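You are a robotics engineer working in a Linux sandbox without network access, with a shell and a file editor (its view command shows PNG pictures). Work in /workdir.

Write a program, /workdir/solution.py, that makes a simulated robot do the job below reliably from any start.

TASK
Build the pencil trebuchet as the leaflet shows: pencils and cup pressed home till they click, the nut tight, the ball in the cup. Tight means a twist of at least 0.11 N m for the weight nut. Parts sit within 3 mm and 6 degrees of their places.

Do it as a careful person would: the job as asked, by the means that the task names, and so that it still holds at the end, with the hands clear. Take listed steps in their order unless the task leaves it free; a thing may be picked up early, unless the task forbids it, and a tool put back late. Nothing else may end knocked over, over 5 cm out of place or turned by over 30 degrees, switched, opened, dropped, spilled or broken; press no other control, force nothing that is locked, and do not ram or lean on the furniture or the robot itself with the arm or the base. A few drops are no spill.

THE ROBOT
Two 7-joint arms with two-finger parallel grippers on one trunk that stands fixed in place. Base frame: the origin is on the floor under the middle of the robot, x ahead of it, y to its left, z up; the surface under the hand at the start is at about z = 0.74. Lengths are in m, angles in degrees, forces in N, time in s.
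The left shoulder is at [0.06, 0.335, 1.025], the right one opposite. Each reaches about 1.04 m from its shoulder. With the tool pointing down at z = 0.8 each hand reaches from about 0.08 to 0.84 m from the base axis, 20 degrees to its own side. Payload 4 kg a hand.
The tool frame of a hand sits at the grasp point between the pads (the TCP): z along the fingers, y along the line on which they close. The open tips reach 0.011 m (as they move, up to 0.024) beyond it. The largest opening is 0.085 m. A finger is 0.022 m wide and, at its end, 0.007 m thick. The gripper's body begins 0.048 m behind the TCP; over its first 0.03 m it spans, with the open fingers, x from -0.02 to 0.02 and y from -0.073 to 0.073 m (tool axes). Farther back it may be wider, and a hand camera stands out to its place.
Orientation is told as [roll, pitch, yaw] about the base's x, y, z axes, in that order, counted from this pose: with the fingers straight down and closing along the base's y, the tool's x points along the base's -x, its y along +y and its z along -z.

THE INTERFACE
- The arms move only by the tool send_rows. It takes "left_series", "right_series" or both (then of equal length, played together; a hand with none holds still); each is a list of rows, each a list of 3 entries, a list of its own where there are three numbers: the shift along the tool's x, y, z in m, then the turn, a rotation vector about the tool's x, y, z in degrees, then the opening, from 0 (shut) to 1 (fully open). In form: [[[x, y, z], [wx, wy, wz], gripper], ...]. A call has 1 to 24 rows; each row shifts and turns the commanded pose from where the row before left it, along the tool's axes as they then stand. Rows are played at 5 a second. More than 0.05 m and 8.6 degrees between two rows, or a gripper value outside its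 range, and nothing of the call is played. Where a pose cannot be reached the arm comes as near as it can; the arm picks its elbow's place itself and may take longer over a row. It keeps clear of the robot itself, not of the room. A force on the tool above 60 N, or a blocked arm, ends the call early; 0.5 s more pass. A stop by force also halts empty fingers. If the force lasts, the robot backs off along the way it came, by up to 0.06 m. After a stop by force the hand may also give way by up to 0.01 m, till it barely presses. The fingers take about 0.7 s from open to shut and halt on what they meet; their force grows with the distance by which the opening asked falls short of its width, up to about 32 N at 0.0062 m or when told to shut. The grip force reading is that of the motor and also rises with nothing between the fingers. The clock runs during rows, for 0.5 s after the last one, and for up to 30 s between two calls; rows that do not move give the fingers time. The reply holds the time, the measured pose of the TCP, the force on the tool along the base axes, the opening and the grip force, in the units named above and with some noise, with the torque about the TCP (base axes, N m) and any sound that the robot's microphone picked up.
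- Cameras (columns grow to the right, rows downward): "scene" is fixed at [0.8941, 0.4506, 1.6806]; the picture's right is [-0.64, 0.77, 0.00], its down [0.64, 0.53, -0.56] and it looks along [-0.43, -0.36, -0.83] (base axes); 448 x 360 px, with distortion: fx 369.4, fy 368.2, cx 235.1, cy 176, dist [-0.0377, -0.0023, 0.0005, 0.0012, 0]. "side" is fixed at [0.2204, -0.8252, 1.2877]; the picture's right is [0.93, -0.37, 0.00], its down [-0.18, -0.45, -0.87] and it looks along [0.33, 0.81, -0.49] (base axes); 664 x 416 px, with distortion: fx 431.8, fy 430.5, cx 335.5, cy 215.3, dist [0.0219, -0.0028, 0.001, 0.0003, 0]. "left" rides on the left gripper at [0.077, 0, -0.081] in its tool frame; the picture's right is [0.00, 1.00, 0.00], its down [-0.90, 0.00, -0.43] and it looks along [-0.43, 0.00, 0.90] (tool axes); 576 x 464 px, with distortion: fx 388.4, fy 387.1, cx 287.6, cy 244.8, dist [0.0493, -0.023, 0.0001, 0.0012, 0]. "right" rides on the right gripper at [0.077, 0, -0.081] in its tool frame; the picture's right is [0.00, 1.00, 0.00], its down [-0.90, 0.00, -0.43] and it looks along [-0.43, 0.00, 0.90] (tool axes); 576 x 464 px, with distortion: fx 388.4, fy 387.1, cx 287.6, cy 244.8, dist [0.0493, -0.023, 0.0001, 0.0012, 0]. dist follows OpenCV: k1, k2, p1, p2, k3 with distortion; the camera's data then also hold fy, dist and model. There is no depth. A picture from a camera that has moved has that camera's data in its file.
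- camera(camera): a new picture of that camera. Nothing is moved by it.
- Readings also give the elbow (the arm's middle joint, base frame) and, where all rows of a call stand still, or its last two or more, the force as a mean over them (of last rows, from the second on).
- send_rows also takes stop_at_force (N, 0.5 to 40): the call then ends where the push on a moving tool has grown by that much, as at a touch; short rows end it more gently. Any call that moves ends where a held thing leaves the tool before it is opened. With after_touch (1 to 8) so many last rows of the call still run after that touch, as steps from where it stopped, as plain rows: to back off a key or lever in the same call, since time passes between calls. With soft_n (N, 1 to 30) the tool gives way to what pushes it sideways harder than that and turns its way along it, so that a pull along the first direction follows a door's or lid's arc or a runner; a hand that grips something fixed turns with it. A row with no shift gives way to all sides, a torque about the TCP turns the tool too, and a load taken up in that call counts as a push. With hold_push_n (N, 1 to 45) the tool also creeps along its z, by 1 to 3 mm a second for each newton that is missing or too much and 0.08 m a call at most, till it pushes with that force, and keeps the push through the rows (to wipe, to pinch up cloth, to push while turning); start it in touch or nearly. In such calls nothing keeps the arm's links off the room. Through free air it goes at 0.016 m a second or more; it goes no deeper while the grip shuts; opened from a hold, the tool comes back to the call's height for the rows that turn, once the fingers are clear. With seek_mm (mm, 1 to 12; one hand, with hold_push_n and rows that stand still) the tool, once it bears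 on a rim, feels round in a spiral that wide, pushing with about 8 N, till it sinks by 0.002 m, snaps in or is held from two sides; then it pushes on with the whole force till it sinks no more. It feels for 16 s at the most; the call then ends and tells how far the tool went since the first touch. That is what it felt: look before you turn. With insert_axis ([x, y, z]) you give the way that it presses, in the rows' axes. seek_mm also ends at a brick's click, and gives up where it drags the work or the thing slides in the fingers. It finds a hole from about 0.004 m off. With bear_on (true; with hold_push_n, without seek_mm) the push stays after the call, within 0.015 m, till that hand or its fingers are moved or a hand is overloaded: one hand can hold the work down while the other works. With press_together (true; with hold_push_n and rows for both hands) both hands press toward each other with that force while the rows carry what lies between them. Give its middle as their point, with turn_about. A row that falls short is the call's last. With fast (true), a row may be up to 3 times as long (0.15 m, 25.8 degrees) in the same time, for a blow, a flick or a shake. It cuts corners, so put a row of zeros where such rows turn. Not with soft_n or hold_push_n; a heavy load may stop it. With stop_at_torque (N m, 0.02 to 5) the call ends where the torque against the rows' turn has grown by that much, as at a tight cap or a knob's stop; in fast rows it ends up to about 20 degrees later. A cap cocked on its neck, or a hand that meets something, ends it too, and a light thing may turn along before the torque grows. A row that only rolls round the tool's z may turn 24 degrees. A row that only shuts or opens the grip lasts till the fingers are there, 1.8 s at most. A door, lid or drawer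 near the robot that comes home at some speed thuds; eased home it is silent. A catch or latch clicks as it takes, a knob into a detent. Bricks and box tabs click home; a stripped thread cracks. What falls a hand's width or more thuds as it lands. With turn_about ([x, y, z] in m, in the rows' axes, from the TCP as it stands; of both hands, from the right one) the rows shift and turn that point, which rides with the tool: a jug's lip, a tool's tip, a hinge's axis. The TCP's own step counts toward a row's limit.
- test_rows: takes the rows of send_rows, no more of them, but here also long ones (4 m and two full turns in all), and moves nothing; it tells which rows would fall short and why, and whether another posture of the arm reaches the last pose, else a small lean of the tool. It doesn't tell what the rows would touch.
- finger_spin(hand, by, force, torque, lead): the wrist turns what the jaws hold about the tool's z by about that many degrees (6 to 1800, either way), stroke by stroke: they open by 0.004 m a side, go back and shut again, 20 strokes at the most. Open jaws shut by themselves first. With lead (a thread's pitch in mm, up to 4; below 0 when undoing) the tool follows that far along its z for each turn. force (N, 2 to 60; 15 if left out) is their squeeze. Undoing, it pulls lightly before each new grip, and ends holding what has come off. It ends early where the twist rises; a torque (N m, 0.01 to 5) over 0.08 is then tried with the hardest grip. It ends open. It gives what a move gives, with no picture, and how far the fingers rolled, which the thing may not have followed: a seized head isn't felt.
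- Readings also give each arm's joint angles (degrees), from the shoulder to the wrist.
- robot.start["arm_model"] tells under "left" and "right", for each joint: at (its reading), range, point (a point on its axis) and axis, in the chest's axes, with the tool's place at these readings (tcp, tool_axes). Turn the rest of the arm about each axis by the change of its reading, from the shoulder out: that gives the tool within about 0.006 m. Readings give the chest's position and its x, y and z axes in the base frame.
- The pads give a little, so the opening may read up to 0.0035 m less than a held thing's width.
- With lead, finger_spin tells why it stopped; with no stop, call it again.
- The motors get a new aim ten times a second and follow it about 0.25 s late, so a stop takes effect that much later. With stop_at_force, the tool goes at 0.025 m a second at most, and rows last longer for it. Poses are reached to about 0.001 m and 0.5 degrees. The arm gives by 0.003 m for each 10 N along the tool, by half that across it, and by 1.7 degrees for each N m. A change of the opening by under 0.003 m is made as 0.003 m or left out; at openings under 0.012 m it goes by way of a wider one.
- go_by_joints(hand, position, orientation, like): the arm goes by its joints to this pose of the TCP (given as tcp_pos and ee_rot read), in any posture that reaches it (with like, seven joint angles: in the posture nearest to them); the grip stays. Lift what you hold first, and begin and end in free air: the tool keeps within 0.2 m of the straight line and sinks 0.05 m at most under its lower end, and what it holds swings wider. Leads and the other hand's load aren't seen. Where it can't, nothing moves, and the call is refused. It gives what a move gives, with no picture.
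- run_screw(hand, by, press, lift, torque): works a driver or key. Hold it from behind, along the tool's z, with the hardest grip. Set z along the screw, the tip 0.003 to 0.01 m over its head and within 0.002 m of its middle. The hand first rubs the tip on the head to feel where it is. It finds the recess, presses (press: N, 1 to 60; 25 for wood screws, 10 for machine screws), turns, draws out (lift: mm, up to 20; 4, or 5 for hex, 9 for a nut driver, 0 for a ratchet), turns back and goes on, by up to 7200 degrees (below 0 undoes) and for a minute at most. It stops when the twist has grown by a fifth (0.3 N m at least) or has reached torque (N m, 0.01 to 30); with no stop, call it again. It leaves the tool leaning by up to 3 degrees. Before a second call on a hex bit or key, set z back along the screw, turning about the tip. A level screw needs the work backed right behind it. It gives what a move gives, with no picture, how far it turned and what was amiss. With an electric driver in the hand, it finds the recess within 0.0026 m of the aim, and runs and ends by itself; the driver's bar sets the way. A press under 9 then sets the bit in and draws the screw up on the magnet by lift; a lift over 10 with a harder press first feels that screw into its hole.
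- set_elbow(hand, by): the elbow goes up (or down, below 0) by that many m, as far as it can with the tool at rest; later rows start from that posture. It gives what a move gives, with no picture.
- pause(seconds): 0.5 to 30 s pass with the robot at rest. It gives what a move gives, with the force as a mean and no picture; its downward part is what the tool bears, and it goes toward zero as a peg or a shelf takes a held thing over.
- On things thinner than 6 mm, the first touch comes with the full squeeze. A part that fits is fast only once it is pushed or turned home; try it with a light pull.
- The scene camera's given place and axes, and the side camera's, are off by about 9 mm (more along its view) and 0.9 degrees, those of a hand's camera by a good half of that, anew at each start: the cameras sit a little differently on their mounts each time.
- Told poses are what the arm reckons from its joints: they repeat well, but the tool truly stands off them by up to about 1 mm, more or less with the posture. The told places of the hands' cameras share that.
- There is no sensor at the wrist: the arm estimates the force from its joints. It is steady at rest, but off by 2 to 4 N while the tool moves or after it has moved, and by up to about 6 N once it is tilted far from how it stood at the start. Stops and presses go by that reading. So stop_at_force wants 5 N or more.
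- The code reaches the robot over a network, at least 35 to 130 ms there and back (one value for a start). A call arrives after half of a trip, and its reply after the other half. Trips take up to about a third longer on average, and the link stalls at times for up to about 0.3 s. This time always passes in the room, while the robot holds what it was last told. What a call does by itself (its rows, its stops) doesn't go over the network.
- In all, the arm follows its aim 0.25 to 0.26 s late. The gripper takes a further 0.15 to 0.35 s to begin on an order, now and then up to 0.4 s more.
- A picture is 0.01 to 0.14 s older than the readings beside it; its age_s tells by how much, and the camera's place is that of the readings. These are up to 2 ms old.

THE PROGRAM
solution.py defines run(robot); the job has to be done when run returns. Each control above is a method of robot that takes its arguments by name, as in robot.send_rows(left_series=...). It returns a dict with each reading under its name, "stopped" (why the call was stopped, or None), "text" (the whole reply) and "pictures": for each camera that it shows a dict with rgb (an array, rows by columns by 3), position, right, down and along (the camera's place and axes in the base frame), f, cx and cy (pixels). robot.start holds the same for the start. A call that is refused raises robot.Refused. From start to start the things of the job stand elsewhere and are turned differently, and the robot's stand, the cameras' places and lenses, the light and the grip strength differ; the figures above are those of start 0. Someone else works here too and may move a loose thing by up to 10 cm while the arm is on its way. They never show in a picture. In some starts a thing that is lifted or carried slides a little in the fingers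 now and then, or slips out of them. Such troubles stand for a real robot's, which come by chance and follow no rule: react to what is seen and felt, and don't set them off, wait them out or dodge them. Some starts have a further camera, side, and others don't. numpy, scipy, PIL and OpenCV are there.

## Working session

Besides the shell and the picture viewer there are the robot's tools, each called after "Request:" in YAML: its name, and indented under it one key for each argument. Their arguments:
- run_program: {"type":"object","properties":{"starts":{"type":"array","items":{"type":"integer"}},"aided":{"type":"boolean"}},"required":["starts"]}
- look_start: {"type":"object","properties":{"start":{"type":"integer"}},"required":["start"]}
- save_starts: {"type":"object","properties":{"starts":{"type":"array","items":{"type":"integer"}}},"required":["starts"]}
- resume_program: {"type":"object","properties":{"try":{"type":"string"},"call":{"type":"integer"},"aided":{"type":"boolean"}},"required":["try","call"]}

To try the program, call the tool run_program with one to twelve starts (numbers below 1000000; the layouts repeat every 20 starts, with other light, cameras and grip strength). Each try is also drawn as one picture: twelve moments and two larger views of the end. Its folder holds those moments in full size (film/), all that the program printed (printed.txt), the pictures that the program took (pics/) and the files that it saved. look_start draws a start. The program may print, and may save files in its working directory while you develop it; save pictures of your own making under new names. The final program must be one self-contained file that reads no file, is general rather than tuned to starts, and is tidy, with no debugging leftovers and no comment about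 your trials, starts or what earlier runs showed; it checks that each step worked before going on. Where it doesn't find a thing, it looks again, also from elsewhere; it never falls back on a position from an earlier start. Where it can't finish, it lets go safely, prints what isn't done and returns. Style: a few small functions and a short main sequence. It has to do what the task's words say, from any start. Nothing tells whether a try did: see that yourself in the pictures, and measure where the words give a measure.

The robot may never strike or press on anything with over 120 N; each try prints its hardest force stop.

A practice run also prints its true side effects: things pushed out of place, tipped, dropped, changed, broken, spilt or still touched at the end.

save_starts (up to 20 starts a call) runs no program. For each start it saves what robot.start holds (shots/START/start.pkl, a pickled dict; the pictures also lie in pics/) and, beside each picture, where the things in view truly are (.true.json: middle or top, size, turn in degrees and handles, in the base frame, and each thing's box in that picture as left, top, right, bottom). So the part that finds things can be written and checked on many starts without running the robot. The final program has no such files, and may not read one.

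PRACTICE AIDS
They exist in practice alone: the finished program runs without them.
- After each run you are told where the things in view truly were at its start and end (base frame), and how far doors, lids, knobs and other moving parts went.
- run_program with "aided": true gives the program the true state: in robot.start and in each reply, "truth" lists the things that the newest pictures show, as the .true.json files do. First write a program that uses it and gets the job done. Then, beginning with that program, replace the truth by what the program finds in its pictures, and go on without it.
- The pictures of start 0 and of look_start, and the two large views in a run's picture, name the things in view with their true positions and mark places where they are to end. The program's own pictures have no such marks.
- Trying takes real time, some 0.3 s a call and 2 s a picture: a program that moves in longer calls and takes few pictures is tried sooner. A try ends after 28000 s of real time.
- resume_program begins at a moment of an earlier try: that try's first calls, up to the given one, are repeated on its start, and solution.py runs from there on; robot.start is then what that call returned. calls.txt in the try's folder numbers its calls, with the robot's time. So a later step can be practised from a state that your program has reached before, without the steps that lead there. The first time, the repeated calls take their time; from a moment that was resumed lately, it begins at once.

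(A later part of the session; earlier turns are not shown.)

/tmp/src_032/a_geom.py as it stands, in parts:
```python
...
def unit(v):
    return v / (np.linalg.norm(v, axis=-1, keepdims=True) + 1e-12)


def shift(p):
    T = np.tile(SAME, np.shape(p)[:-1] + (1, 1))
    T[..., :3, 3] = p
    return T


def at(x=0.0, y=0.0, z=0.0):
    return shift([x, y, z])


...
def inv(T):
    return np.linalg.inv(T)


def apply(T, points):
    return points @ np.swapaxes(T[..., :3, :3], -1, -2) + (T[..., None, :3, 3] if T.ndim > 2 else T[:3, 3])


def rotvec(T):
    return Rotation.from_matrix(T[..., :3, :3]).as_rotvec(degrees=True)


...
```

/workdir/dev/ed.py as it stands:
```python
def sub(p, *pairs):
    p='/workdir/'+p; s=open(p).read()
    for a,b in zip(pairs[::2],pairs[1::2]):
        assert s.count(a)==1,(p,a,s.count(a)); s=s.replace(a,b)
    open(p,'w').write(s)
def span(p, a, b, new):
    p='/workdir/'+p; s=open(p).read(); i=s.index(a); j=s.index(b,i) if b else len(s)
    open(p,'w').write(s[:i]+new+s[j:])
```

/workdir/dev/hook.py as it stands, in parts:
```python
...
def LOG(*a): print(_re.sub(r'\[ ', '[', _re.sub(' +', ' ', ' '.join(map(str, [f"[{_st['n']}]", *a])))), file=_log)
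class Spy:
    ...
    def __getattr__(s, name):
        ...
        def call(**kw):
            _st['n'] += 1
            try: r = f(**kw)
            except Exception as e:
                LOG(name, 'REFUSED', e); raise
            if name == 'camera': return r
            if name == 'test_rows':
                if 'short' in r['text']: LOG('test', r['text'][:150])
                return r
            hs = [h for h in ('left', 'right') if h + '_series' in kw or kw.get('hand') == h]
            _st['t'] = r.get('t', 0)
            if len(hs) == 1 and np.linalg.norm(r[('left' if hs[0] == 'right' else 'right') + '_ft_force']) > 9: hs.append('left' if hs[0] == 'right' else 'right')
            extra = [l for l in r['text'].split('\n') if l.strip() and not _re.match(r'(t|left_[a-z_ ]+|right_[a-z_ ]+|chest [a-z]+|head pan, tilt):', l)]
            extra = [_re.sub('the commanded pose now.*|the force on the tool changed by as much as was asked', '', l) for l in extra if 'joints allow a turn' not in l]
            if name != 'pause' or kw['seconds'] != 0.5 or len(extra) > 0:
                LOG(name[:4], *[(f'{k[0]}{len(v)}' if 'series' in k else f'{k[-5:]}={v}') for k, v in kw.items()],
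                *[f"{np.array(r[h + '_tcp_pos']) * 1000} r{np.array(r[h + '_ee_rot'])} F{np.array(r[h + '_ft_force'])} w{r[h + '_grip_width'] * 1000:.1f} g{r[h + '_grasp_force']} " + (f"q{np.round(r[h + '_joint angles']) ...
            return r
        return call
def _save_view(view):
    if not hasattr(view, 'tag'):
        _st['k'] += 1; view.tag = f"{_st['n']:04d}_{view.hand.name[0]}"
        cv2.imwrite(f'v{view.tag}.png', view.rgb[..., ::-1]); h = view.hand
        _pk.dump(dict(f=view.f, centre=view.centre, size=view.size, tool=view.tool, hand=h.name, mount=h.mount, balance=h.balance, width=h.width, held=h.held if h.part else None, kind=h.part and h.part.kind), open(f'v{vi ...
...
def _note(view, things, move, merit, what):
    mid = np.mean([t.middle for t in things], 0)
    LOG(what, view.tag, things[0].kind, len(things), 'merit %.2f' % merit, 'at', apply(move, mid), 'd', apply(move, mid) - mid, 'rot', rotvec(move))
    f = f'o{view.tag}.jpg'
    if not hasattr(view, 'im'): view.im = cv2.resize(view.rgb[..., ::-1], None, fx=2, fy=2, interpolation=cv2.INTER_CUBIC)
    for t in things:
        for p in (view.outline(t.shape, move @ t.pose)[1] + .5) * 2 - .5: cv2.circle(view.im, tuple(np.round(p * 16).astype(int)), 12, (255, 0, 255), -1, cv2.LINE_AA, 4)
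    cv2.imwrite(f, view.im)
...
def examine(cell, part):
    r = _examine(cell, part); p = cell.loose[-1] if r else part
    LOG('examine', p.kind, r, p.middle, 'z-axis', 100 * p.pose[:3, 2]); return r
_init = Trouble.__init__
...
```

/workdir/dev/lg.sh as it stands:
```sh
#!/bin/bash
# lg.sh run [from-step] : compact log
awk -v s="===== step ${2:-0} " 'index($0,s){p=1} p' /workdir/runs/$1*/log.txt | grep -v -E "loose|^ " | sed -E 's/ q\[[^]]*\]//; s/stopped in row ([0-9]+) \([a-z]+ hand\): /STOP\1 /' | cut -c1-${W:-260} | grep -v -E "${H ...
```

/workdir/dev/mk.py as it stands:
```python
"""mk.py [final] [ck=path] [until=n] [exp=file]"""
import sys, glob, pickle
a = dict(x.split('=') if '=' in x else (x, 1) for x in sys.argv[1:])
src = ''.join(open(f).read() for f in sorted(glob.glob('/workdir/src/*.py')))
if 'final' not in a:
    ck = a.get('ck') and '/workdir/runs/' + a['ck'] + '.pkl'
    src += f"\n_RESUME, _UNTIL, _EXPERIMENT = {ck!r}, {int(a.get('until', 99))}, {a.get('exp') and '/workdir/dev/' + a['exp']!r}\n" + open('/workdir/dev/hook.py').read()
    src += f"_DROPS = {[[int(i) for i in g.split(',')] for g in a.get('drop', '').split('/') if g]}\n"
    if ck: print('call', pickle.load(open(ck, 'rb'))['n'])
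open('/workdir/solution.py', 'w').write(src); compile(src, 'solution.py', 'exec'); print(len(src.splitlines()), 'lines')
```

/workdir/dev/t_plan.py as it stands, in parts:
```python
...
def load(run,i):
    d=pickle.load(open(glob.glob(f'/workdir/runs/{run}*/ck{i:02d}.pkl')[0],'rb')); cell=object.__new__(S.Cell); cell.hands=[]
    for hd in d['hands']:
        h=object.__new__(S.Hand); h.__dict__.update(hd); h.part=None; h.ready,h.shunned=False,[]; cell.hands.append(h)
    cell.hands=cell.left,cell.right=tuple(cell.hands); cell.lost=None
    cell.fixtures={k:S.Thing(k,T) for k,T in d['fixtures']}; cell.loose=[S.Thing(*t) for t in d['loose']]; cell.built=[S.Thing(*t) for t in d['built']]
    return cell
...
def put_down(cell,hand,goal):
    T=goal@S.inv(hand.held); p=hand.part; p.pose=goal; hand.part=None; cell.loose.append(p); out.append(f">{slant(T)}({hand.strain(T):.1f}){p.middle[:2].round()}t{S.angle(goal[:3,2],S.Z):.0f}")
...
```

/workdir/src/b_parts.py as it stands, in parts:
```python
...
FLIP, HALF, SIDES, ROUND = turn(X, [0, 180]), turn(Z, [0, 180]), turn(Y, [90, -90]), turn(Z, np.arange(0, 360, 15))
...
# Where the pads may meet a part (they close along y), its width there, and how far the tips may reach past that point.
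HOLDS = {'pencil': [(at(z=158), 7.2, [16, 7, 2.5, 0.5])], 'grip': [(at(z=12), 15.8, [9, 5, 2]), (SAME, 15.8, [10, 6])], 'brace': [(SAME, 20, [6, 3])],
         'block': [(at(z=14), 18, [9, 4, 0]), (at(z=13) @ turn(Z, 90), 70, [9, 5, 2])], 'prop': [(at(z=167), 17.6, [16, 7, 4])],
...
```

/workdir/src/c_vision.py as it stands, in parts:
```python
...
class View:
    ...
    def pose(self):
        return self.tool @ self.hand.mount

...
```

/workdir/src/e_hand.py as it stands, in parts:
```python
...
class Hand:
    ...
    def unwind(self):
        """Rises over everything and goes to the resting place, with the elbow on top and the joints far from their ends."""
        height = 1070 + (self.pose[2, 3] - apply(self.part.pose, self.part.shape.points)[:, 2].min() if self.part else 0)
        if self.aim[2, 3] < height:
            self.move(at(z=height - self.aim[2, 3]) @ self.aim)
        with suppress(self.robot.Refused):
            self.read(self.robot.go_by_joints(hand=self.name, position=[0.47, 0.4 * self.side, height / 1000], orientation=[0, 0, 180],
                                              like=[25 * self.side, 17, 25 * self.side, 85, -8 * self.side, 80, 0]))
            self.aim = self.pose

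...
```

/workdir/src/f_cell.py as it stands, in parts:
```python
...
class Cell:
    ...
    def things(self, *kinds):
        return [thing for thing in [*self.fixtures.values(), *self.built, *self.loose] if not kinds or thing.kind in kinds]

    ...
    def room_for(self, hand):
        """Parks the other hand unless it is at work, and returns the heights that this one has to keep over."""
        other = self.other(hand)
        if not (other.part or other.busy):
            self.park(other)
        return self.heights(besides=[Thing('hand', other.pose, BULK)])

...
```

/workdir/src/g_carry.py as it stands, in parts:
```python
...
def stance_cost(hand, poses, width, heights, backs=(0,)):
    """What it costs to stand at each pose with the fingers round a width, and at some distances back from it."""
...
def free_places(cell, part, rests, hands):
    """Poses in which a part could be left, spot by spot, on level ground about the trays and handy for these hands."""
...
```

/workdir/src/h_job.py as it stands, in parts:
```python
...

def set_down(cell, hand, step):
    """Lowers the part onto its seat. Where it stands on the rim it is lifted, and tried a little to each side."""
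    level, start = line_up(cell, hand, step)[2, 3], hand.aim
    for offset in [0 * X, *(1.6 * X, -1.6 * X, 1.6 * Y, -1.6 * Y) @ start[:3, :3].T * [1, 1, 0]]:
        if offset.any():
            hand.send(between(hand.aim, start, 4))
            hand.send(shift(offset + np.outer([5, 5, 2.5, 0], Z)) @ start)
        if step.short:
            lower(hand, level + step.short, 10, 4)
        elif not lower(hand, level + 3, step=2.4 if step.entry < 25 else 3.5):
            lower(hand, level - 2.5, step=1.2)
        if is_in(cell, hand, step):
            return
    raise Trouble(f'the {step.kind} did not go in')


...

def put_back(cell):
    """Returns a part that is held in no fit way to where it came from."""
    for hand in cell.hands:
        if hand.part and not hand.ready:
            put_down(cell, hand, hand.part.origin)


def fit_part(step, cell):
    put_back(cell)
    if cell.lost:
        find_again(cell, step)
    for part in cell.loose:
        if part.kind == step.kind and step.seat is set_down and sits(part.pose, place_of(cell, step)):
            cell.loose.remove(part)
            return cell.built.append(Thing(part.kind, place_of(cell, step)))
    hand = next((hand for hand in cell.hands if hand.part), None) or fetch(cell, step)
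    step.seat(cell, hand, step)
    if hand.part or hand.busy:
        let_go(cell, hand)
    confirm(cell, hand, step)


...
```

```bash
cd /workdir/dev; grep -E "^\[(37[0-9]|38[0-4])\]" ../runs/043_start1019/log.txt | grep -v -E "set_" | cut -c1-200; grep -E "examine|follow" ../runs/043_start1019/log.txt | tail -8 | cut -c1-170;  grep -E "^\[" ../runs/043_start1019/log.txt | grep -E "q\[" | tail -3 | cut -c1-200
```

```text
[370] send r7 force=6 [483.4 12. 943.2] r[0.6 -46.1 -20.5] F[1.5 0.6 -0.6] w7.2 g37.6 | stopped in row 4 (right hand): ; 
[371] send r1 [481.5 12.3 945.7] r[0.6 -46.1 -20.4] F[2.4 0.6 -4. ] w7.2 g38.1 | 
[372] send r4 [482.2 13.6 945.5] r[0.6 -46.1 -20.4] F[1.2 -1. -1.8] w7.2 g37.7 | 
[373] send r7 force=6 [482.3 13.6 943.5] r[0.6 -46.2 -20.4] F[0.5 -0.6 -0.8] w7.2 g38.0 | stopped in row 3 (right hand): ; 
[374] send r1 [481.3 12.3 944.5] r[0.6 -46.1 -20.4] F[-0.3 -1.2 -3.9] w7.2 g37.7 | 
[375] send r4 [480.9 11. 944.7] r[0.6 -46.1 -20.4] F[-0.1 0.9 -1. ] w7.2 g37.5 | 
[376] send r7 force=6 [481.7 10.8 943.1] r[0.6 -46.1 -20.5] F[0.7 -1.5 -2.2] w7.2 g37.9 | stopped in row 4 (right hand): ; 
[376] TROUBLE the pencil did not go in
[377] send r1 [481.5 10.9 943.1] r[0.6 -46.1 -20.4] F[0.7 -2.1 -2.4] w7.2 g37.6 | 
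[378] send r4 force=15 [481.4 10.9 955.4] r[0.7 -46.1 -20.5] F[-1.4 -1.4 -5.1] w7.2 g37.4 | 
[379] send r10 [481. 10.3 1251.5] r[0.6 -46. -20.4] F[1.6 1. -1.4] w7.2 g37.8 | 
[380] go_by_joints REFUSED it found no way there; nothing moved
[380] TROUBLE the right arm has no way to where it should go
[381] send r1 [481.2 10.2 1251.1] r[0.6 -46.1 -20.5] F[0.4 0.4 -1.7] w7.2 g37.2 | 
[382] send r4 force=15 [481.2 10.2 1262.8] r[0.6 -46.1 -20.5] F[-0.7 0.1 -2.4] w7.2 g37.9 | 
[383] go_by_joints REFUSED it found no way there; nothing moved
[383] TROUBLE the right arm has no way to where it should go
[384] send r1 [481.2 10.1 1262.6] r[0.6 -46.1 -20.4] F[-0.7 0.4 -2.5] w7.2 g38.0 | 
[136] follow 0136_l pencil 1 merit 0.69 at [410.4 25.8 854.7] d [-0.4 -0.1 -0.8] rot [0.1 -0.6 -0. ]
[204] examine pencil True [501.7 41.8 765. ] z-axis [-42.7 -90.4 0.4]
[222] follow 0222_l pencil 1 merit 0.49 at [478.3 53.5 854.7] d [1. -0.1 -1.4] rot [0. -0.4 0. ]
[254] follow 0254_l pencil 1 merit 0.74 at [413.8 -20.1 856.4] d [0.1 0.4 -0. ] rot [0. -0.3 -0. ]
[314] examine pencil True [528.9 249.2 752.2] z-axis [-9.4 -99.6 0.2]
[336] follow 0336_r pencil 1 merit 0.79 at [505.8 18.4 856.4] d [-0.9 -1. -0.3] rot [-0.6 0.7 0. ]
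[359] follow 0359_r pencil 1 merit 0.81 at [505.7 20.3 857.2] d [0.1 0.8 0.2] rot [0.6 0.2 -0. ]
[318] send r24 [539.4 81.6 900.4] r[-38.3 32.9 -124. ] F[-0.6 0.8 -3.5] w37.2 g0.1 q[0 60 -42 70 -16 57 53] | 
[332] send r24 [481.5 -142.6 1004.7] r[25. -12. -85.8] F[0.5 -1.2 -1.4] w7.2 g37.6 q[7 18 -42 105 45 58 27] | 
[333] send r17 [489.2 25.5 950.3] r[0.4 -45.4 -20.3] F[1.8 -1.1 -1. ] w7.2 g37.5 q[39 41 -38 94 74 77 53] | 
```

```bash
cd /workdir/dev; python3 - <<'E'
import json,glob
f=sorted(glob.glob('/workdir/shots/0/pics/*scene*.true.json'))[0]
d=json.load(open(f)); print(type(d)); 
L=d if isinstance(d,list) else d.get('things',d)
for t in L[:30]: print(str(t)[:230])
E
```

```text
<class 'dict'>
{'name': 'trebuchet base', 'centre': [0.521, 0.041, 0.751], 'size': [0.25, 0.14, 0.022], 'yaw': -89.0, 'tilt': 0, 'foot_top_z': [0.74, 0.762], 'box': [156, 159, 254, 241]}
{'name': 'pencil grip', 'centre': [0.389, 0.226, 0.766], 'size': [0.016, 0.015, 0.034], 'yaw': -56.0, 'tilt': 0, 'foot_top_z': [0.749, 0.783], 'box': [281, 193, 288, 205]}
{'name': 'pencil grip', 'centre': [0.34, 0.142, 0.757], 'size': [0.016, 0.015, 0.034], 'yaw': 161.0, 'tilt': 0, 'foot_top_z': [0.74, 0.774], 'box': [267, 169, 273, 179]}
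{'name': 'pencil grip', 'centre': [0.316, 0.202, 0.757], 'size': [0.016, 0.015, 0.034], 'yaw': 176.0, 'tilt': 0, 'foot_top_z': [0.74, 0.774], 'box': [288, 174, 295, 185]}
{'name': 'pencil grip', 'centre': [0.48, 0.437, 0.757], 'size': [0.016, 0.015, 0.034], 'yaw': 170.0, 'tilt': 0, 'foot_top_z': [0.74, 0.774], 'box': [327, 264, 336, 274]}
{'name': 'cross brace', 'centre': [0.488, 0.328, 0.762], 'size': [0.02, 0.11, 0.011], 'yaw': 0.0, 'tilt': 0, 'foot_top_z': [0.757, 0.768], 'box': [276, 230, 315, 261]}
{'name': 'bearing block', 'centre': [0.652, 0.129, 0.759], 'size': [0.07, 0.018, 0.039], 'yaw': 4.0, 'tilt': 0, 'foot_top_z': [0.74, 0.779], 'box': [186, 235, 208, 261]}
{'name': 'cross brace', 'centre': [0.433, 0.328, 0.762], 'size': [0.02, 0.11, 0.011], 'yaw': 0.0, 'tilt': 0, 'foot_top_z': [0.757, 0.768], 'box': [287, 217, 326, 246]}
{'name': 'bearing block', 'centre': [0.398, -0.06, 0.759], 'size': [0.07, 0.018, 0.039], 'yaw': 68.0, 'tilt': 0, 'foot_top_z': [0.74, 0.779], 'box': [200, 142, 215, 165]}
{'name': 'red prop', 'centre': [0.61, -0.323, 0.835], 'size': [0.028, 0.028, 0.172], 'yaw': -90.0, 'tilt': 0, 'foot_top_z': [0.749, 0.921], 'box': [79, 114, 104, 157]}
{'name': 'throwing arm', 'centre': [0.496, -0.193, 0.79], 'size': [0.248, 0.11, 0.06], 'yaw': 0.0, 'tilt': 0, 'foot_top_z': [0.76, 0.82], 'box': [121, 124, 182, 177]}
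{'name': 'steel weight', 'centre': [0.403, -0.407, 0.744], 'size': [0.034, 0.032, 0.009], 'yaw': 69.0, 'tilt': 0, 'foot_top_z': [0.74, 0.749], 'box': [126, 103, 137, 111]}
{'name': 'steel weight', 'centre': [0.615, -0.155, 0.753], 'size': [0.034, 0.032, 0.009], 'yaw': 89.0, 'tilt': 0, 'foot_top_z': [0.749, 0.758], 'box': [128, 177, 141, 188]}
{'name': 'steel weight', 'centre': [0.329, -0.051, 0.744], 'size': [0.034, 0.032, 0.009], 'yaw': -77.0, 'tilt': 0, 'foot_top_z': [0.74, 0.749], 'box': [218, 138, 228, 148]}
{'name': 'cork ball', 'centre': [0.41, 0.063, 0.751], 'size': [0.022, 0.022, 0.022], 'yaw': 79.0, 'tilt': 0, 'foot_top_z': [0.74, 0.762], 'box': [232, 173, 239, 180]}
{'name': 'green pencil', 'centre': [0.615, 0.376, 0.838], 'size': [0.008, 0.007, 0.175], 'yaw': -90.0, 'tilt': 0, 'foot_top_z': [0.751, 0.926], 'box': [281, 271, 292, 295]}
```

```bash
cd /workdir/dev; python3 - <<'E'
from ed import *
sub('dev/hook.py',"            if name == 'camera': return r\n","            if name == 'camera':\n                _st['truth'] = r.get('truth'); return r\n",
"'d', apply(move, mid) - mid, 'rot', rotvec(move))","'d', apply(move, mid) - mid, 'rot', rotvec(move), _true(things[0].kind, apply(move, mid)) if len(things) == 1 else '')",
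"100 * p.pose[:3, 2]); return r","100 * p.pose[:3, 2], _true(p.kind, p.middle)); return r",
"def _save_view(view):","""def _true(kind, p):
    L = [t for t in _st.get('truth') or [] if 'centre' in t and kind in t['name'].split()[-1]]
    if not L: return ''
    t = min(L, key=lambda t: np.linalg.norm(np.multiply(t['centre'], 1000) - p))
    return f"TRUE d{np.multiply(t['centre'], 1000) - p} tilt{t.get('tilt')} yaw{t.get('yaw')}"
def _save_view(view):""")
sub('src/b_parts.py',"HOLDS = {'pencil': [(at(z=158), 7.2, [16, 7, 2.5, 0.5])], 'grip'","HOLDS = {'pencil': [(at(z=158), 7.2, [16, 7]), (at(z=143), 7.2, [2.5, 0.5])],\n         'grip'")
sub('src/e_hand.py',"height = 1070 + (self.pose[2, 3] - apply(self.part.pose, self.part.shape.points)[:, 2].min() if self.part else 0)",
"height = 1070 + (min(self.pose[2, 3] - apply(self.part.pose, self.part.shape.points)[:, 2].min(), 110) if self.part else 0)")
sub('src/h_job.py',"""    for offset in [0 * X, *(1.6 * X, -1.6 * X, 1.6 * Y, -1.6 * Y) @ start[:3, :3].T * [1, 1, 0]]:
""","""    across = unit(start[:3, 1] * [1, 1, 0])
    for offset in 1.6 * np.array(TRIES[:13 if step.kind == 'pencil' else 5]) @ [np.cross(across, Z), across]:
""",
"def set_down(","TRIES = [(0, 0), (1, 0), (-1, 0), (0, 1), (0, -1), (2, 0), (-2, 0), (1, 1), (-1, -1), (1, -1), (-1, 1), (3, 0), (-3, 0)]\n\n\ndef set_down(")
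span('src/h_job.py','def put_back','def fit_part','''def put_back(cell):
    """Returns a part that is held in no fit way to where it came from, or else to a free place."""
    for hand in cell.hands:
        if hand.part and not hand.ready:
            origin = hand.part.origin
            goals = np.concatenate([[origin], *free_places(cell, hand.part, ROUND @ shift(-origin[:3, 3]) @ origin, [hand])])
            cost = stance_cost(hand, at(z=6) @ goals @ inv(hand.held), hand.width, cell.room_for(hand))
            put_down(cell, hand, goals[np.argmin(cost + 9 * (np.arange(len(goals)) > 0))])


''')
E
python3 t_plan.py 041_start80 2>&1 | tail -5; python3 mk.py drop=0,1/2,3/4,5,6,7/8,9/10,11 until=12
```

```text
041_start80
   grip l1(0.6)@[316. 203.] >>0(0.0) 0s
   weight l50(0.0)@[777. 255.] >45(0.1)[700. 442.]t180 l0(0.0) >>0(0.0) 1s
   cup r10(0.0) >15(0.1)[380. -98.]t0 l0(0.0) >>0(0.0) 1s
   centre [(np.float64(0.9), 'right', [22.0, 0.0, 19.0])]
1616 lines
```

```bash
cd /workdir/dev; python3 mk.py drop=4,5,6,7/8,9/10,11/12/13/14,15,16/17/18/19
```

```text
1616 lines
```

Request:
run_program:
  starts: [1012,1033,1035,1036,1039,1006]
  aided: true

```text
start 1012: the program ran to its end; ended at 2680 s after 1673 calls; force stops 0; side effects: none; picture: runs/044_start1012/film.png
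truly, at the start (base frame, m): trebuchet base middle [0.501, -0.065, 0.751], turned -85.0 degrees; pencil grip middle [0.583, 0.235, 0.766], turned 178.0 degrees; pencil grip middle [0.339, 0.055, 0.757], turned -145.0 degrees; pencil grip middle [0.468, 0.339, 0.757], turned 58.0 degrees; pencil grip middle [0.785, 0.167, 0.757], turned -166.0 degrees; cross brace middle [0.488, 0.228, 0.762], turned 0.0 degrees; bearing block middle [0.532, 0.374, 0.759], turned 124.0 degrees; cross brace middle [0.433, 0.228, 0.762], turned 0.0 degrees; bearing block middle [0.345, -0.021, 0.759], turned 112.0 degrees; red prop middle [0.615, -0.423, 0.835], turned -92.0 degrees; throwing arm middle [0.505, -0.29, 0.79], turned -2.0 degrees; steel weight middle [0.654, -0.3, 0.753], turned 179.0 degrees; steel weight middle [0.627, -0.237, 0.751], turned 139.0 degrees; steel weight middle [0.347, -0.107, 0.744], turned 65.0 degrees; cork ball middle [0.32, -0.464, 0.751], turned -57.0 degrees; green pencil middle [0.615, 0.276, 0.838], turned -90.0 degrees
truly, at the end (base frame, m): trebuchet base middle [0.501, -0.065, 0.751], turned -85.0 degrees; pencil grip middle [0.457, -0.045, 0.779], turned 147.0 degrees; pencil grip middle [0.541, -0.038, 0.779], turned -136.0 degrees; pencil grip middle [0.545, -0.085, 0.779], turned 43.0 degrees; pencil grip middle [0.462, -0.093, 0.779], turned 164.0 degrees; cross brace middle [0.503, -0.089, 0.802], turned 96.0 degrees; bearing block middle [0.544, -0.061, 0.923], turned 95.0 degrees; cross brace middle [0.499, -0.041, 0.801], turned 95.0 degrees; bearing block middle [0.459, -0.069, 0.923], turned 95.0 degrees; red prop middle [0.508, -0.135, 0.841], turned -59.0 degrees; throwing arm middle [0.498, -0.03, 0.955], turned -85.0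 degrees; steel weight middle [0.508, -0.133, 0.946], turned -163.0 degrees; steel weight middle [0.508, -0.134, 0.964], turned 46.0 degrees; cork ball middle [0.486, 0.083, 0.955], turned 44.0 degrees; green pencil middle [0.545, -0.085, 0.834], turned -129.0 degrees; green pencil middle [0.462, -0.093, 0.834], turned -130.0 degrees
Try 1 to fit the grip: dropped on purpose.
Try 1 to fit the brace: dropped on purpose.
Try 1 to fit the block: dropped on purpose.
Try 1 to fit the prop: dropped on purpose.
Try 1 to fit the arm: dropped on purpose.
Try 1 to fit the weight: dropped on purpose.
Try 1 to fit the nut: dropped on purpose.
Try 1 to fit the cup: a part slipped in the fingers.
Try 2 to fit the cup: dropped on purpose.
Try 3 to fit the cup: the cup cannot be reached.
Try 4 to fit the cup: the cup cannot be reached.
Try 5 to fit the cup: the cup cannot be reached.
Try 6 to fit the cup: a part slipped in the fingers.
Try 7 to fit the cup: the cup is not where it was.
Try 1 to fit the ball: dropped on purpose.
The trebuchet is built.
step 20 calls 1673 t 2680.1 cpu 269

start 1033: the program ran to its end; ended at 2346 s after 1391 calls; force stops 0; side effects: none; picture: runs/044_start1033/film.png
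truly, at the start (base frame, m): trebuchet base middle [0.507, 0.09, 0.751], turned -88.0 degrees; pencil grip middle [0.637, 0.158, 0.757], turned 44.0 degrees; pencil grip middle [0.414, 0.253, 0.766], turned -95.0 degrees; pencil grip middle [0.404, 0.291, 0.766], turned 156.0 degrees; pencil grip middle [0.469, 0.293, 0.766], turned -46.0 degrees; cross brace middle [0.488, 0.378, 0.762], turned 0.0 degrees; bearing block middle [0.366, 0.191, 0.759], turned 143.0 degrees; cross brace middle [0.433, 0.378, 0.762], turned 0.0 degrees; bearing block middle [0.385, 0.01, 0.759], turned -86.0 degrees; red prop middle [0.61, -0.273, 0.835], turned -90.0 degrees; throwing arm middle [0.496, -0.143, 0.79], turned 0.0 degrees; steel weight middle [0.632, 0.099, 0.744], turned 122.0 degrees; steel weight middle [0.449, -0.335, 0.744], turned -5.0 degrees; steel weight middle [0.495, -0.426, 0.744], turned 172.0 degrees; cork ball middle [0.719, -0.25, 0.751], turned -137.0 degrees; green pencil middle [0.615, 0.426, 0.838], turned -90.0 degrees
truly, at the end (base frame, m): trebuchet base middle [0.507, 0.09, 0.751], turned -88.0 degrees; pencil grip middle [0.548, 0.115, 0.779], turned 51.0 degrees; pencil grip middle [0.465, 0.064, 0.779], turned -158.0 degrees; pencil grip middle [0.549, 0.066, 0.779], turned -166.0 degrees; pencil grip middle [0.464, 0.112, 0.779], turned -65.0 degrees; cross brace middle [0.508, 0.065, 0.801], turned 92.0 degrees; bearing block middle [0.549, 0.091, 0.923], turned 92.0 degrees; cross brace middle [0.506, 0.114, 0.801], turned 91.0 degrees; bearing block middle [0.464, 0.088, 0.923], turned -88.0 degrees; red prop middle [0.509, 0.02, 0.841], turned 47.0 degrees; throwing arm middle [0.507, 0.124, 0.956], turned -88.0 degrees; steel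 weight middle [0.51, 0.02, 0.955], turned 113.0 degrees; steel weight middle [0.51, 0.02, 0.964], turned 35.0 degrees; steel weight middle [0.51, 0.02, 0.946], turned -131.0 degrees; cork ball middle [0.503, 0.24, 0.955], turned -108.0 degrees; green pencil middle [0.549, 0.067, 0.834], turned -133.0 degrees
Try 1 to fit the grip: dropped on purpose.
Try 1 to fit the brace: dropped on purpose.
Try 1 to fit the block: dropped on purpose.
Try 1 to fit the prop: dropped on purpose.
Try 1 to fit the arm: dropped on purpose.
Try 1 to fit the weight: dropped on purpose.
Try 1 to fit the nut: dropped on purpose.
Try 1 to fit the cup: dropped on purpose.
Try 1 to fit the ball: dropped on purpose.
The trebuchet is built.
step 20 calls 1391 t 2345.7 cpu 316

start 1035: the program ran to its end; ended at 3424 s after 2192 calls; force stops 0; side effects: none; picture: runs/044_start1035/film.png
truly, at the start (base frame, m): trebuchet base middle [0.465, 0.022, 0.751], turned -90.0 degrees; pencil grip middle [0.638, 0.207, 0.757], turned -143.0 degrees; pencil grip middle [0.377, 0.49, 0.757], turned 127.0 degrees; pencil grip middle [0.319, 0.161, 0.757], turned 74.0 degrees; pencil grip middle [0.576, -0.012, 0.757], turned 40.0 degrees; cross brace middle [0.438, 0.328, 0.762], turned 0.0 degrees; bearing block middle [0.46, 0.199, 0.768], turned 100.0 degrees; cross brace middle [0.383, 0.328, 0.762], turned 0.0 degrees; bearing block middle [0.312, -0.003, 0.759], turned 169.0 degrees; red prop middle [0.56, -0.318, 0.835], turned -89.0 degrees; throwing arm middle [0.445, -0.189, 0.79], turned 1.0 degrees; steel weight middle [0.33, -0.06, 0.744], turned 32.0 degrees; steel weight middle [0.572, -0.458, 0.744], turned 13.0 degrees; steel weight middle [0.294,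 -0.313, 0.751], turned -99.0 degrees; cork ball middle [0.34, -0.392, 0.751], turned -100.0 degrees; green pencil middle [0.565, 0.376, 0.838], turned -90.0 degrees
truly, at the end (base frame, m): trebuchet base middle [0.465, 0.022, 0.751], turned -90.0 degrees; pencil grip middle [0.423, 0.046, 0.779], turned 152.0 degrees; pencil grip middle [0.423, -0.001, 0.779], turned 36.0 degrees; pencil grip middle [0.507, -0.002, 0.779], turned 87.0 degrees; pencil grip middle [0.507, 0.046, 0.779], turned 52.0 degrees; cross brace middle [0.466, -0.001, 0.802], turned 90.0 degrees; bearing block middle [0.423, 0.022, 0.923], turned 91.0 degrees; cross brace middle [0.465, 0.046, 0.801], turned 90.0 degrees; bearing block middle [0.507, 0.022, 0.923], turned 90.0 degrees; red prop middle [0.463, -0.063, 0.788], turned 179.0 degrees; throwing arm middle [0.444, -0.19, 0.79], turned 2.0 degrees; steel weight middle [0.33, -0.06, 0.744], turned 32.0 degrees; steel weight middle [0.572, -0.458, 0.744], turned 13.0 degrees; steel weight middle [0.294, -0.313, 0.751], turned -99.0 degrees; cork ball middle [0.34, -0.392, 0.751], turned -100.0 degrees; green pencil middle [0.507, -0.002, 0.834], turned -135.0 degrees
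Try 1 to fit the grip: dropped on purpose.
Try 1 to fit the brace: dropped on purpose.
Try 1 to fit the block: dropped on purpose.
Try 1 to fit the prop: dropped on purpose.
Try 2 to fit the prop: a prop is not to be found.
Try 3 to fit the prop: a prop is not to be found.
Try 4 to fit the prop: a prop is not to be found.
Try 5 to fit the prop: a prop is not to be found.
Try 6 to fit the prop: a prop is not to be found.
Try 7 to fit the prop: a prop is not to be found.
Try 8 to fit the prop: a prop is not to be found.
Try 9 to fit the prop: a prop is not to be found.
Try 10 to fit the prop: a prop is not to be found.
Try 11 to fit the prop: a prop is not to be found.
Try 12 to fit the prop: a prop is not to be found.
Not done: fit the prop, fit the arm, fit the weight, fit the weight, fit the weight, fit the nut, fit the cup, fit the ball, centre the arm.
step 12 calls 2192 t 3424.2 cpu 896

start 1036: the program ran to its end; ended at 1386 s after 940 calls; force stops 0; side effects: none; picture: runs/044_start1036/film.png
truly, at the start (base frame, m): trebuchet base middle [0.533, 0.075, 0.751], turned -94.0 degrees; pencil grip middle [0.521, 0.22, 0.755], turned -112.0 degrees; pencil grip middle [0.701, 0.438, 0.757], turned -57.0 degrees; pencil grip middle [0.413, 0.179, 0.757], turned -160.0 degrees; pencil grip middle [0.334, 0.338, 0.757], turned 71.0 degrees; cross brace middle [0.488, 0.378, 0.762], turned 0.0 degrees; bearing block middle [0.677, 0.273, 0.759], turned -97.0 degrees; cross brace middle [0.433, 0.378, 0.762], turned 0.0 degrees; bearing block middle [0.663, 0.196, 0.759], turned 154.0 degrees; red prop middle [0.61, -0.273, 0.835], turned -90.0 degrees; throwing arm middle [0.496, -0.143, 0.79], turned 0.0 degrees; steel weight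 middle [0.369, 0.055, 0.744], turned -72.0 degrees; steel weight middle [0.331, -0.097, 0.744], turned 14.0 degrees; steel weight middle [0.456, -0.186, 0.753], turned 85.0 degrees; cork ball middle [0.384, -0.237, 0.76], turned -38.0 degrees; green pencil middle [0.615, 0.426, 0.838], turned -90.0 degrees
truly, at the end (base frame, m): trebuchet base middle [0.534, 0.075, 0.751], turned -94.0 degrees; pencil grip middle [0.38, 0.115, 0.748], turned 0.0 degrees; pencil grip middle [0.577, 0.096, 0.779], turned -118.0 degrees; pencil grip middle [0.494, 0.102, 0.779], turned 178.0 degrees; pencil grip middle [0.49, 0.054, 0.779], turned -7.0 degrees; cross brace middle [0.488, 0.378, 0.762], turned 0.0 degrees; bearing block middle [0.677, 0.273, 0.759], turned -97.0 degrees; cross brace middle [0.433, 0.378, 0.762], turned 0.0 degrees; bearing block middle [0.663, 0.196, 0.759], turned 154.0 degrees; red prop middle [0.61, -0.273, 0.835], turned -90.0 degrees; throwing arm middle [0.496, -0.143, 0.79], turned 0.0 degrees; steel weight middle [0.369, 0.055, 0.744], turned -72.0 degrees; steel weight middle [0.331, -0.097, 0.744], turned 14.0 degrees; steel weight middle [0.456, -0.186, 0.753], turned 85.0 degrees; cork ball middle [0.384, -0.237, 0.76], turned -38.0 degrees; green pencil middle [0.574, 0.048, 0.834], turned -123.0 degrees
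Try 1 to fit the grip: dropped on purpose.
Try 2 to fit the grip: the fingers missed the grip.
Try 3 to fit the grip: the fingers missed the grip.
Try 4 to fit the grip: a part slipped in the fingers.
Try 5 to fit the grip: the fingers missed the grip.
Try 6 to fit the grip: the fingers missed the grip.
Try 7 to fit the grip: a part slipped in the fingers.
Try 8 to fit the grip: the fingers missed the grip.
Try 9 to fit the grip: the fingers missed the grip.
Try 10 to fit the grip: the fingers missed the grip.
Try 11 to fit the grip: the fingers missed the grip.
Try 12 to fit the grip: the fingers missed the grip.
Not done: fit the grip, fit the brace, fit the brace, fit the block, fit the block, fit the prop, fit the arm, fit the weight, fit the weight, fit the weight, fit the nut, fit the cup, fit the ball, centre the arm.
step 7 calls 940 t 1386.0 cpu 144

start 1039: the program ran to its end; ended at 3015 s after 1840 calls; force stops 0; side effects: none; picture: runs/044_start1039/film.png
truly, at the start (base frame, m): trebuchet base middle [0.454, 0.023, 0.751], turned -80.0 degrees; pencil grip middle [0.318, 0.383, 0.766], turned 75.0 degrees; pencil grip middle [0.335, 0.32, 0.766], turned 70.0 degrees; pencil grip middle [0.28, 0.127, 0.757], turned 54.0 degrees; pencil grip middle [0.747, 0.28, 0.757], turned 39.0 degrees; cross brace middle [0.438, 0.328, 0.762], turned 0.0 degrees; bearing block middle [0.32, 0.004, 0.759], turned -97.0 degrees; cross brace middle [0.383, 0.328, 0.762], turned 0.0 degrees; bearing block middle [0.487, 0.445, 0.749], turned -175.0 degrees; red prop middle [0.56, -0.323, 0.835], turned -90.0 degrees; throwing arm middle [0.446, -0.193, 0.79], turned 0.0 degrees; steel weight middle [0.293, -0.278, 0.751], turned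 -139.0 degrees; steel weight middle [0.504, -0.157, 0.753], turned 51.0 degrees; steel weight middle [0.536, -0.457, 0.744], turned -87.0 degrees; cork ball middle [0.638, -0.237, 0.751], turned 25.0 degrees; green pencil middle [0.565, 0.376, 0.838], turned -90.0 degrees
truly, at the end (base frame, m): trebuchet base middle [0.454, 0.023, 0.751], turned -80.0 degrees; pencil grip middle [0.408, 0.039, 0.779], turned 2.0 degrees; pencil grip middle [0.491, 0.054, 0.779], turned 41.0 degrees; pencil grip middle [0.499, 0.007, 0.779], turned 23.0 degrees; pencil grip middle [0.416, -0.008, 0.779], turned 23.0 degrees; cross brace middle [0.458, 0.0, 0.801], turned 100.0 degrees; bearing block middle [0.495, 0.031, 0.923], turned -80.0 degrees; cross brace middle [0.45, 0.046, 0.801], turned 101.0 degrees; bearing block middle [0.413, 0.016, 0.923], turned 100.0 degrees; red prop middle [0.467, -0.046, 0.841], turned -49.0 degrees; throwing arm middle [0.448, 0.057, 0.956], turned -80.0 degrees; steel weight middle [0.466, -0.046, 0.964], turned 142.0 degrees; steel weight middle [0.466, -0.046, 0.946], turned 65.0 degrees; steel weight middle [0.467, -0.046, 0.955], turned -37.0 degrees; cork ball middle [0.427, 0.168, 0.955], turned -117.0 degrees; green pencil middle [0.499, 0.007, 0.834], turned -125.0 degrees
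Try 1 to fit the grip: dropped on purpose.
Try 1 to fit the grip: the fingers missed the grip.
Try 2 to fit the grip: the fingers missed the grip.
Try 3 to fit the grip: the fingers missed the grip.
Try 4 to fit the grip: a part slipped in the fingers.
Try 5 to fit the grip: a part slipped in the fingers.
Try 6 to fit the grip: a part slipped in the fingers.
Try 7 to fit the grip: a part slipped in the fingers.
Try 8 to fit the grip: a part slipped in the fingers.
Try 9 to fit the grip: a part slipped in the fingers.
Try 10 to fit the grip: a part slipped in the fingers.
Try 11 to fit the grip: a part slipped in the fingers.
Try 1 to fit the brace: dropped on purpose.
Try 1 to fit the block: dropped on purpose.
Try 1 to fit the prop: dropped on purpose.
Try 1 to fit the arm: dropped on purpose.
Try 1 to fit the weight: dropped on purpose.
Try 1 to fit the nut: dropped on purpose.
Try 1 to fit the cup: the fingers missed the cup.
Try 2 to fit the cup: dropped on purpose.
Try 1 to fit the ball: dropped on purpose.
The trebuchet is built.
step 20 calls 1840 t 3015.3 cpu 320

start 1006: the program ran to its end; ended at 2290 s after 1555 calls; force stops 0; side effects: none; picture: runs/044_start1006/film.png
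truly, at the start (base frame, m): trebuchet base middle [0.572, 0.071, 0.751], turned -84.0 degrees; pencil grip middle [0.426, 0.371, 0.766], turned 61.0 degrees; pencil grip middle [0.723, 0.395, 0.757], turned 112.0 degrees; pencil grip middle [0.58, 0.488, 0.748], turned -14.0 degrees; pencil grip middle [0.444, 0.003, 0.757], turned -48.0 degrees; cross brace middle [0.524, 0.384, 0.762], turned -1.0 degrees; bearing block middle [0.421, 0.06, 0.759], turned 2.0 degrees; cross brace middle [0.469, 0.385, 0.762], turned -1.0 degrees; bearing block middle [0.456, 0.157, 0.759], turned 84.0 degrees; red prop middle [0.66, -0.273, 0.835], turned -90.0 degrees; throwing arm middle [0.546, -0.143, 0.79], turned 0.0 degrees; steel weight middle [0.519, -0.112, 0.753], turned 109.0 degrees; steel weight middle [0.8, -0.268, 0.744], turned 80.0 degrees; steel weight middle [0.59, -0.296, 0.753], turned 25.0 degrees; cork ball middle [0.368, -0.155, 0.751], turned -123.0 degrees; green pencil middle [0.652, 0.431, 0.838], turned -91.0 degrees
truly, at the end (base frame, m): trebuchet base middle [0.572, 0.071, 0.751], turned -84.0 degrees; pencil grip middle [0.612, 0.099, 0.779], turned -1.0 degrees; pencil grip middle [0.533, 0.043, 0.779], turned 68.0 degrees; pencil grip middle [0.616, 0.051, 0.779], turned 129.0 degrees; pencil grip middle [0.528, 0.09, 0.779], turned -26.0 degrees; cross brace middle [0.57, 0.095, 0.801], turned 95.0 degrees; bearing block middle [0.531, 0.067, 0.923], turned -85.0 degrees; cross brace middle [0.575, 0.047, 0.801], turned 95.0 degrees; bearing block middle [0.614, 0.074, 0.923], turned 95.0 degrees; red prop middle [0.579, 0.002, 0.841], turned -55.0 degrees; throwing arm middle [0.57, 0.104, 0.955], turned -85.0 degrees; steel weight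 middle [0.581, 0.001, 0.955], turned 116.0 degrees; steel weight middle [0.581, 0.001, 0.964], turned 107.0 degrees; steel weight middle [0.581, 0.001, 0.946], turned 64.0 degrees; cork ball middle [0.368, -0.155, 0.751], turned -123.0 degrees; green pencil middle [0.617, 0.051, 0.834], turned -129.0 degrees
Try 1 to fit the grip: dropped on purpose.
Try 1 to fit the brace: dropped on purpose.
Try 1 to fit the block: dropped on purpose.
Try 1 to fit the prop: dropped on purpose.
Try 1 to fit the arm: dropped on purpose.
Try 1 to fit the weight: dropped on purpose.
Try 1 to fit the weight: the weight did not go in.
Try 1 to fit the nut: dropped on purpose.
Try 2 to fit the nut: the fingers missed the nut.
Try 3 to fit the nut: the fingers missed the nut.
Try 4 to fit the nut: the fingers missed the nut.
Try 5 to fit the nut: the fingers missed the nut.
Try 6 to fit the nut: the fingers missed the nut.
Try 7 to fit the nut: the fingers missed the nut.
Try 8 to fit the nut: the fingers missed the nut.
Try 9 to fit the nut: the fingers missed the nut.
Try 10 to fit the nut: the fingers missed the nut.
Try 11 to fit the nut: the fingers missed the nut.
Try 12 to fit the nut: the fingers missed the nut.
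Not done: fit the nut, fit the cup, fit the ball, centre the arm.
step 17 calls 1555 t 2290.3 cpu 285
```

```bash
cd /workdir/dev; HIDE=xxx W=190 ./lg.sh 044_start1036 7 | grep -v -E "set_|\] test" | grep -A60 -m1 "examine" | awk '!/TROUBLE a part slipped/ || n++<2' | grep -v -E "send [lr]([2-9]|[0-9][0-9]) \[" | head -50
```

```text
[376] examine grip True [522.3 218.7 747.6] z-axis [2.1 -100. 1. ] TRUE d[-0.3 0.3 0.4] tilt90 yaw-178.0
[381] locate 0381_l grip 1 merit 0.62 at [522. 218.8 747.5] d [-0.3 0.1 -0. ] rot [0. -0. 0.3] TRUE d[0. 0.2 0.5] tilt90 yaw-178.0
[385] send l9 force=8 [522.1 234.1 770.5] r[0.8 45.5 92.7] F[-4.2 0.4 -0.9] w23.9 g0.1 | 
[386] send l1 [522.1 234.2 770.7] r[0.8 45.5 92.7] F[-4.1 0.4 -0.5] w15.1 g4.2 | 
[387] send l1 [522.1 234.2 770.6] r[0.8 45.5 92.8] F[-4. 0.3 -0.3] w15.1 g3.3 | 
[395] send l7 force=6 [414.1 169.6 774.1] r[-1. -45.2 76.1] F[0.4 -0.8 -0.6] w15.1 g3.4 | 
[396] send l4 force=6 [414.4 170.1 771.6] r[-1.1 -45.4 76.2] F[0.2 -0.6 3.6] w14.7 g3.6 | 
[397] send l1 [414.2 169.9 770.2] r[-1. -45.4 76.2] F[0.4 -1.1 -0.1] w24.8 g0.1 | 
[398] send l1 [414.3 169.8 770.4] r[-1.1 -45.4 76.2] F[0.4 -1.2 -0.3] w24.8 g0.2 | 
[413] examine grip True [420.4 192.8 756.9] z-axis [-0.2 -0.1 -100. ] TRUE d[-0.4 0.2 0.1] tilt180 yaw93.0
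[419] locate 0419_l grip 1 merit 0.81 at [420.2 192.4 756.9] d [-0.2 -0.4 -0. ] rot [0. -0. 0.] TRUE d[-0.2 0.6 0.1] tilt180 yaw93.0
[423] send l9 force=8 [420.3 192.3 784.3] r[0.1 -0.2 59.5] F[-1.9 0.9 -1.3] w23.5 g0.0 | 
[424] send l1 [420.3 192.4 784.3] r[0.1 -0.2 59.5] F[-1.8 0.8 -1.3] w14.7 g2.4 | 
[425] send l1 [420.3 192.4 784.3] r[0.1 -0.2 59.5] F[-1.8 0.8 -1.2] w14.7 g2.9 | 
[428] paus conds=1 | 
[428] TROUBLE dropped on purpose
[429] send l1 [468.6 147.1 915.3] r[0.3 -0.4 59. ] F[-1.8 1. -0.5] w13.7 g0.1 | 
[429] TROUBLE a part slipped in the fingers
[430] send l1 [468.6 147.1 915.3] r[0.3 -0.4 59. ] F[-1.9 0.9 -0.6] w13.7 g0.1 | 
[430] TROUBLE a part slipped in the fingers
[431] send l1 [468.6 147.1 915.3] r[0.3 -0.4 59. ] F[-1.8 0.8 -0.6] w13.7 g0.0 | 
[432] send l1 [468.6 147.1 915.3] r[0.3 -0.4 59. ] F[-1.9 0.9 -0.7] w13.7 g0.1 | 
[433] send l1 [468.6 147.1 915.3] r[0.3 -0.4 59. ] F[-1.7 0.9 -0.6] w13.7 g0.1 | 
[434] send l1 [468.6 147.1 915.3] r[0.3 -0.4 59. ] F[-1.8 0.9 -0.6] w23.5 g0.0 | 
[435] send l1 [468.6 147.1 915.3] r[0.3 -0.4 59. ] F[-1.9 0.7 -0.5] w23.5 g0.0 | 
[453] examine grip True [435.2 143. 747.8] z-axis [-99.3 12.1 -0. ] TRUE d[-0.2 -0. 0.2] tilt90 yaw83.0
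[460] locate 0460_r grip 1 merit 0.67 at [434.9 142.8 747.8] d [-0.4 -0.2 -0. ] rot [-0. -0. -0.3] TRUE d[0.1 0.2 0.2] tilt90 yaw83.0
```

```bash
cd /workdir/dev; HIDE=xxx W=190 ./lg.sh 044_start1039 4 | grep -E "examine|TROUBLE the|=====|locate .* grip|follow" | head -40
```

```text
[235] ===== step 4 fit the grip cpu 62
[249] examine grip True [280.5 127. 756.9] z-axis [0.1 0. 100. ] TRUE d[-0.5 -0. 0.1] tilt0 yaw54.0
[258] locate 0258_r grip 1 merit 0.87 at [280.5 126.5 756.9] d [-0. -0.5 -0. ] rot [-0. 0. -0.1] TRUE d[-0.5 0.5 0.1] tilt0 yaw54.0
[311] examine grip True [347.8 82.5 747.8] z-axis [49.4 -86.9 0. ] TRUE d[0.2 0.5 0.2] tilt90 yaw30.0
[326] examine grip True [318.3 382.9 766. ] z-axis [0. -0.1 100. ] TRUE d[-0.3 0.1 -0. ] tilt0 yaw75.0
[330] locate 0330_l grip 1 merit 0.81 at [318.2 383.3 766. ] d [-0. 0.4 -0. ] rot [0. -0. 0.] TRUE d[-0.2 -0.3 -0. ] tilt0 yaw75.0
[341] follow 0341_l grip 1 merit 0.55 at [407. 40.3 958. ] d [-0. 0.1 -0. ] rot [2. 0.8 0. ] TRUE d[-0. -0.3 0. ] tilt0 yaw-10.0
[351] locate 0351_l grip 1 merit 0.77 at [408.1 38.8 778.8] d [-0.1 -0.3 -0. ] rot [0. -0. 0.] TRUE d[-0.1 0.2 0.2] tilt0 yaw2.0
[351] ===== step 5 fit the grip cpu 78
[366] examine grip True [335.1 320.1 766.1] z-axis [0.2 0.1 100. ] TRUE d[-0.1 -0.1 -0.1] tilt0 yaw70.0
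[370] locate 0370_l grip 1 merit 0.81 at [335.4 319.7 766.1] d [0.3 -0.3 0. ] rot [-0. 0. 0.] TRUE d[-0.4 0.3 -0.1] tilt0 yaw70.0
[382] follow 0382_l grip 1 merit 0.60 at [488.7 57.1 959.9] d [-0.3 0.7 -0.4] rot [1.7 0.6 0. ] TRUE d[0.3 -0.1 0.1] tilt1 yaw44.0
[391] locate 0391_l grip 1 merit 0.75 at [490.9 53.9 779. ] d [-0.1 0.2 -0.1] rot [0. -0. 0.] TRUE d[0.1 0.1 0. ] tilt0 yaw41.0
[391] ===== step 6 fit the grip cpu 82
[405] examine grip True [747.1 279.9 757. ] z-axis [-0.2 0.1 100. ] TRUE d[-0.1 0.1 0. ] tilt0 yaw39.0
[409] locate 0409_l grip 1 merit 0.82 at [747.3 280. 756.9] d [0.2 0.1 -0. ] rot [-0. -0. 0.] TRUE d[-0.3 0. 0.1] tilt0 yaw39.0
[421] follow 0421_l grip 1 merit 0.62 at [415.2 -7.1 958.6] d [0. -0.6 -0.3] rot [-1.8 0.3 -0. ] TRUE d[-0.2 1.1 0.4] tilt0 yaw18.0
[431] locate 0431_l grip 1 merit 0.80 at [416.3 -7.9 779.3] d [-0.5 0.3 0.1] rot [0. -0. 0.] TRUE d[-0.3 -0.1 -0.3] tilt0 yaw23.0
[431] ===== step 7 fit the grip cpu 86
[439] locate 0439_r grip 1 merit 0.78 at [348.2 82.1 747.8] d [0.4 -0.4 -0.1] rot [0. 0. 0.] TRUE d[-0.2 0.9 0.2] tilt90 yaw30.0
[456] TROUBLE the fingers missed the grip
[475] examine grip True [348. 82.8 747.9] z-axis [-49.2 87.1 0. ] TRUE d[0. 0.2 0.1] tilt90 yaw30.0
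[484] locate 0484_r grip 1 merit 0.61 at [347.3 82.8 747.8] d [-0.6 0. -0.1] rot [-0. -0. 0.3] TRUE d[0.7 0.2 0.2] tilt90 yaw30.0
[499] TROUBLE the fingers missed the grip
[518] examine grip True [348. 82.7 747.9] z-axis [-49.3 87. -0.1] TRUE d[-0. 0.3 0.1] tilt90 yaw30.0
[526] locate 0526_r grip 1 merit 0.68 at [347.9 82. 747.8] d [-0.2 -0.7 -0.1] rot [0. 0. -0.1] TRUE d[0.1 1. 0.2] tilt90 yaw30.0
[562] examine grip True [309.9 103.1 747.8] z-axis [70.2 71.2 0. ] TRUE d[0.1 -0.1 0.2] tilt90 yaw-45.0
[566] locate 0566_l grip 1 merit 0.80 at [310. 103.6 747.8] d [0.1 0.5 -0.1] rot [0. -0. -0.] TRUE d[-0. -0.6 0.2] tilt90 yaw-45.0
[583] TROUBLE the fingers missed the grip
[601] examine grip True [310.1 103.3 747.9] z-axis [70.6 70.8 0. ] TRUE d[-0.1 -0.3 0.1] tilt90 yaw-45.0
[609] locate 0609_r grip 1 merit 0.76 at [309.4 102.6 747.8] d [-0.7 -0.7 -0.1] rot [0. -0. 0.1] TRUE d[0.6 0.4 0.2] tilt90 yaw-45.0
[677] examine grip False [309.4 102.6 747.8] z-axis [70.5 71. 0. ] TRUE d[-36.4 -32.6 0.2] tilt90 yaw-45.0
[697] examine grip True [273.2 69.7 747.9] z-axis [-71.2 -70.2 -0. ] TRUE d[-0.2 0.3 0.1] tilt90 yaw-45.0
[706] locate 0706_r grip 1 merit 0.70 at [272.6 69.1 747.9] d [-0.6 -0.6 -0. ] rot [-0. 0. 0.3] TRUE d[0.4 0.9 0.1] tilt90 yaw-45.0
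[747] examine grip True [273.1 70. 747.9] z-axis [-70.9 -70.5 -0.1] TRUE d[-0.1 0. 0.1] tilt90 yaw-45.0
[755] locate 0755_r grip 1 merit 0.75 at [272.3 69.1 748. ] d [-0.8 -0.9 0. ] rot [-0. 0. 0.2] TRUE d[0.7 0.9 0. ] tilt90 yaw-45.0
[790] examine grip True [570.2 142. 757. ] z-axis [-0.1 0.1 100. ] TRUE d[-0.2 -0. 0. ] tilt180 yaw14.0
[794] locate 0794_l grip 1 merit 0.87 at [570.3 142.1 756.9] d [0.1 0.1 -0. ] rot [-0. 0. -0.1] TRUE d[-0.3 -0.1 0.1] tilt180 yaw14.0
[803] follow 0803_l grip 1 merit 0.64 at [499. 9. 959.7] d [-0. -0.1 0. ] rot [-1.2 1. -0. ] TRUE d[0. 0. 0.3] tilt180 yaw40.0
[813] locate 0813_l grip 1 merit 0.74 at [499.6 6.9 779.2] d [0.1 0.6 0.1] rot [0. -0. 0.] TRUE d[-0.6 0.1 -0.2] tilt180 yaw23.0
```

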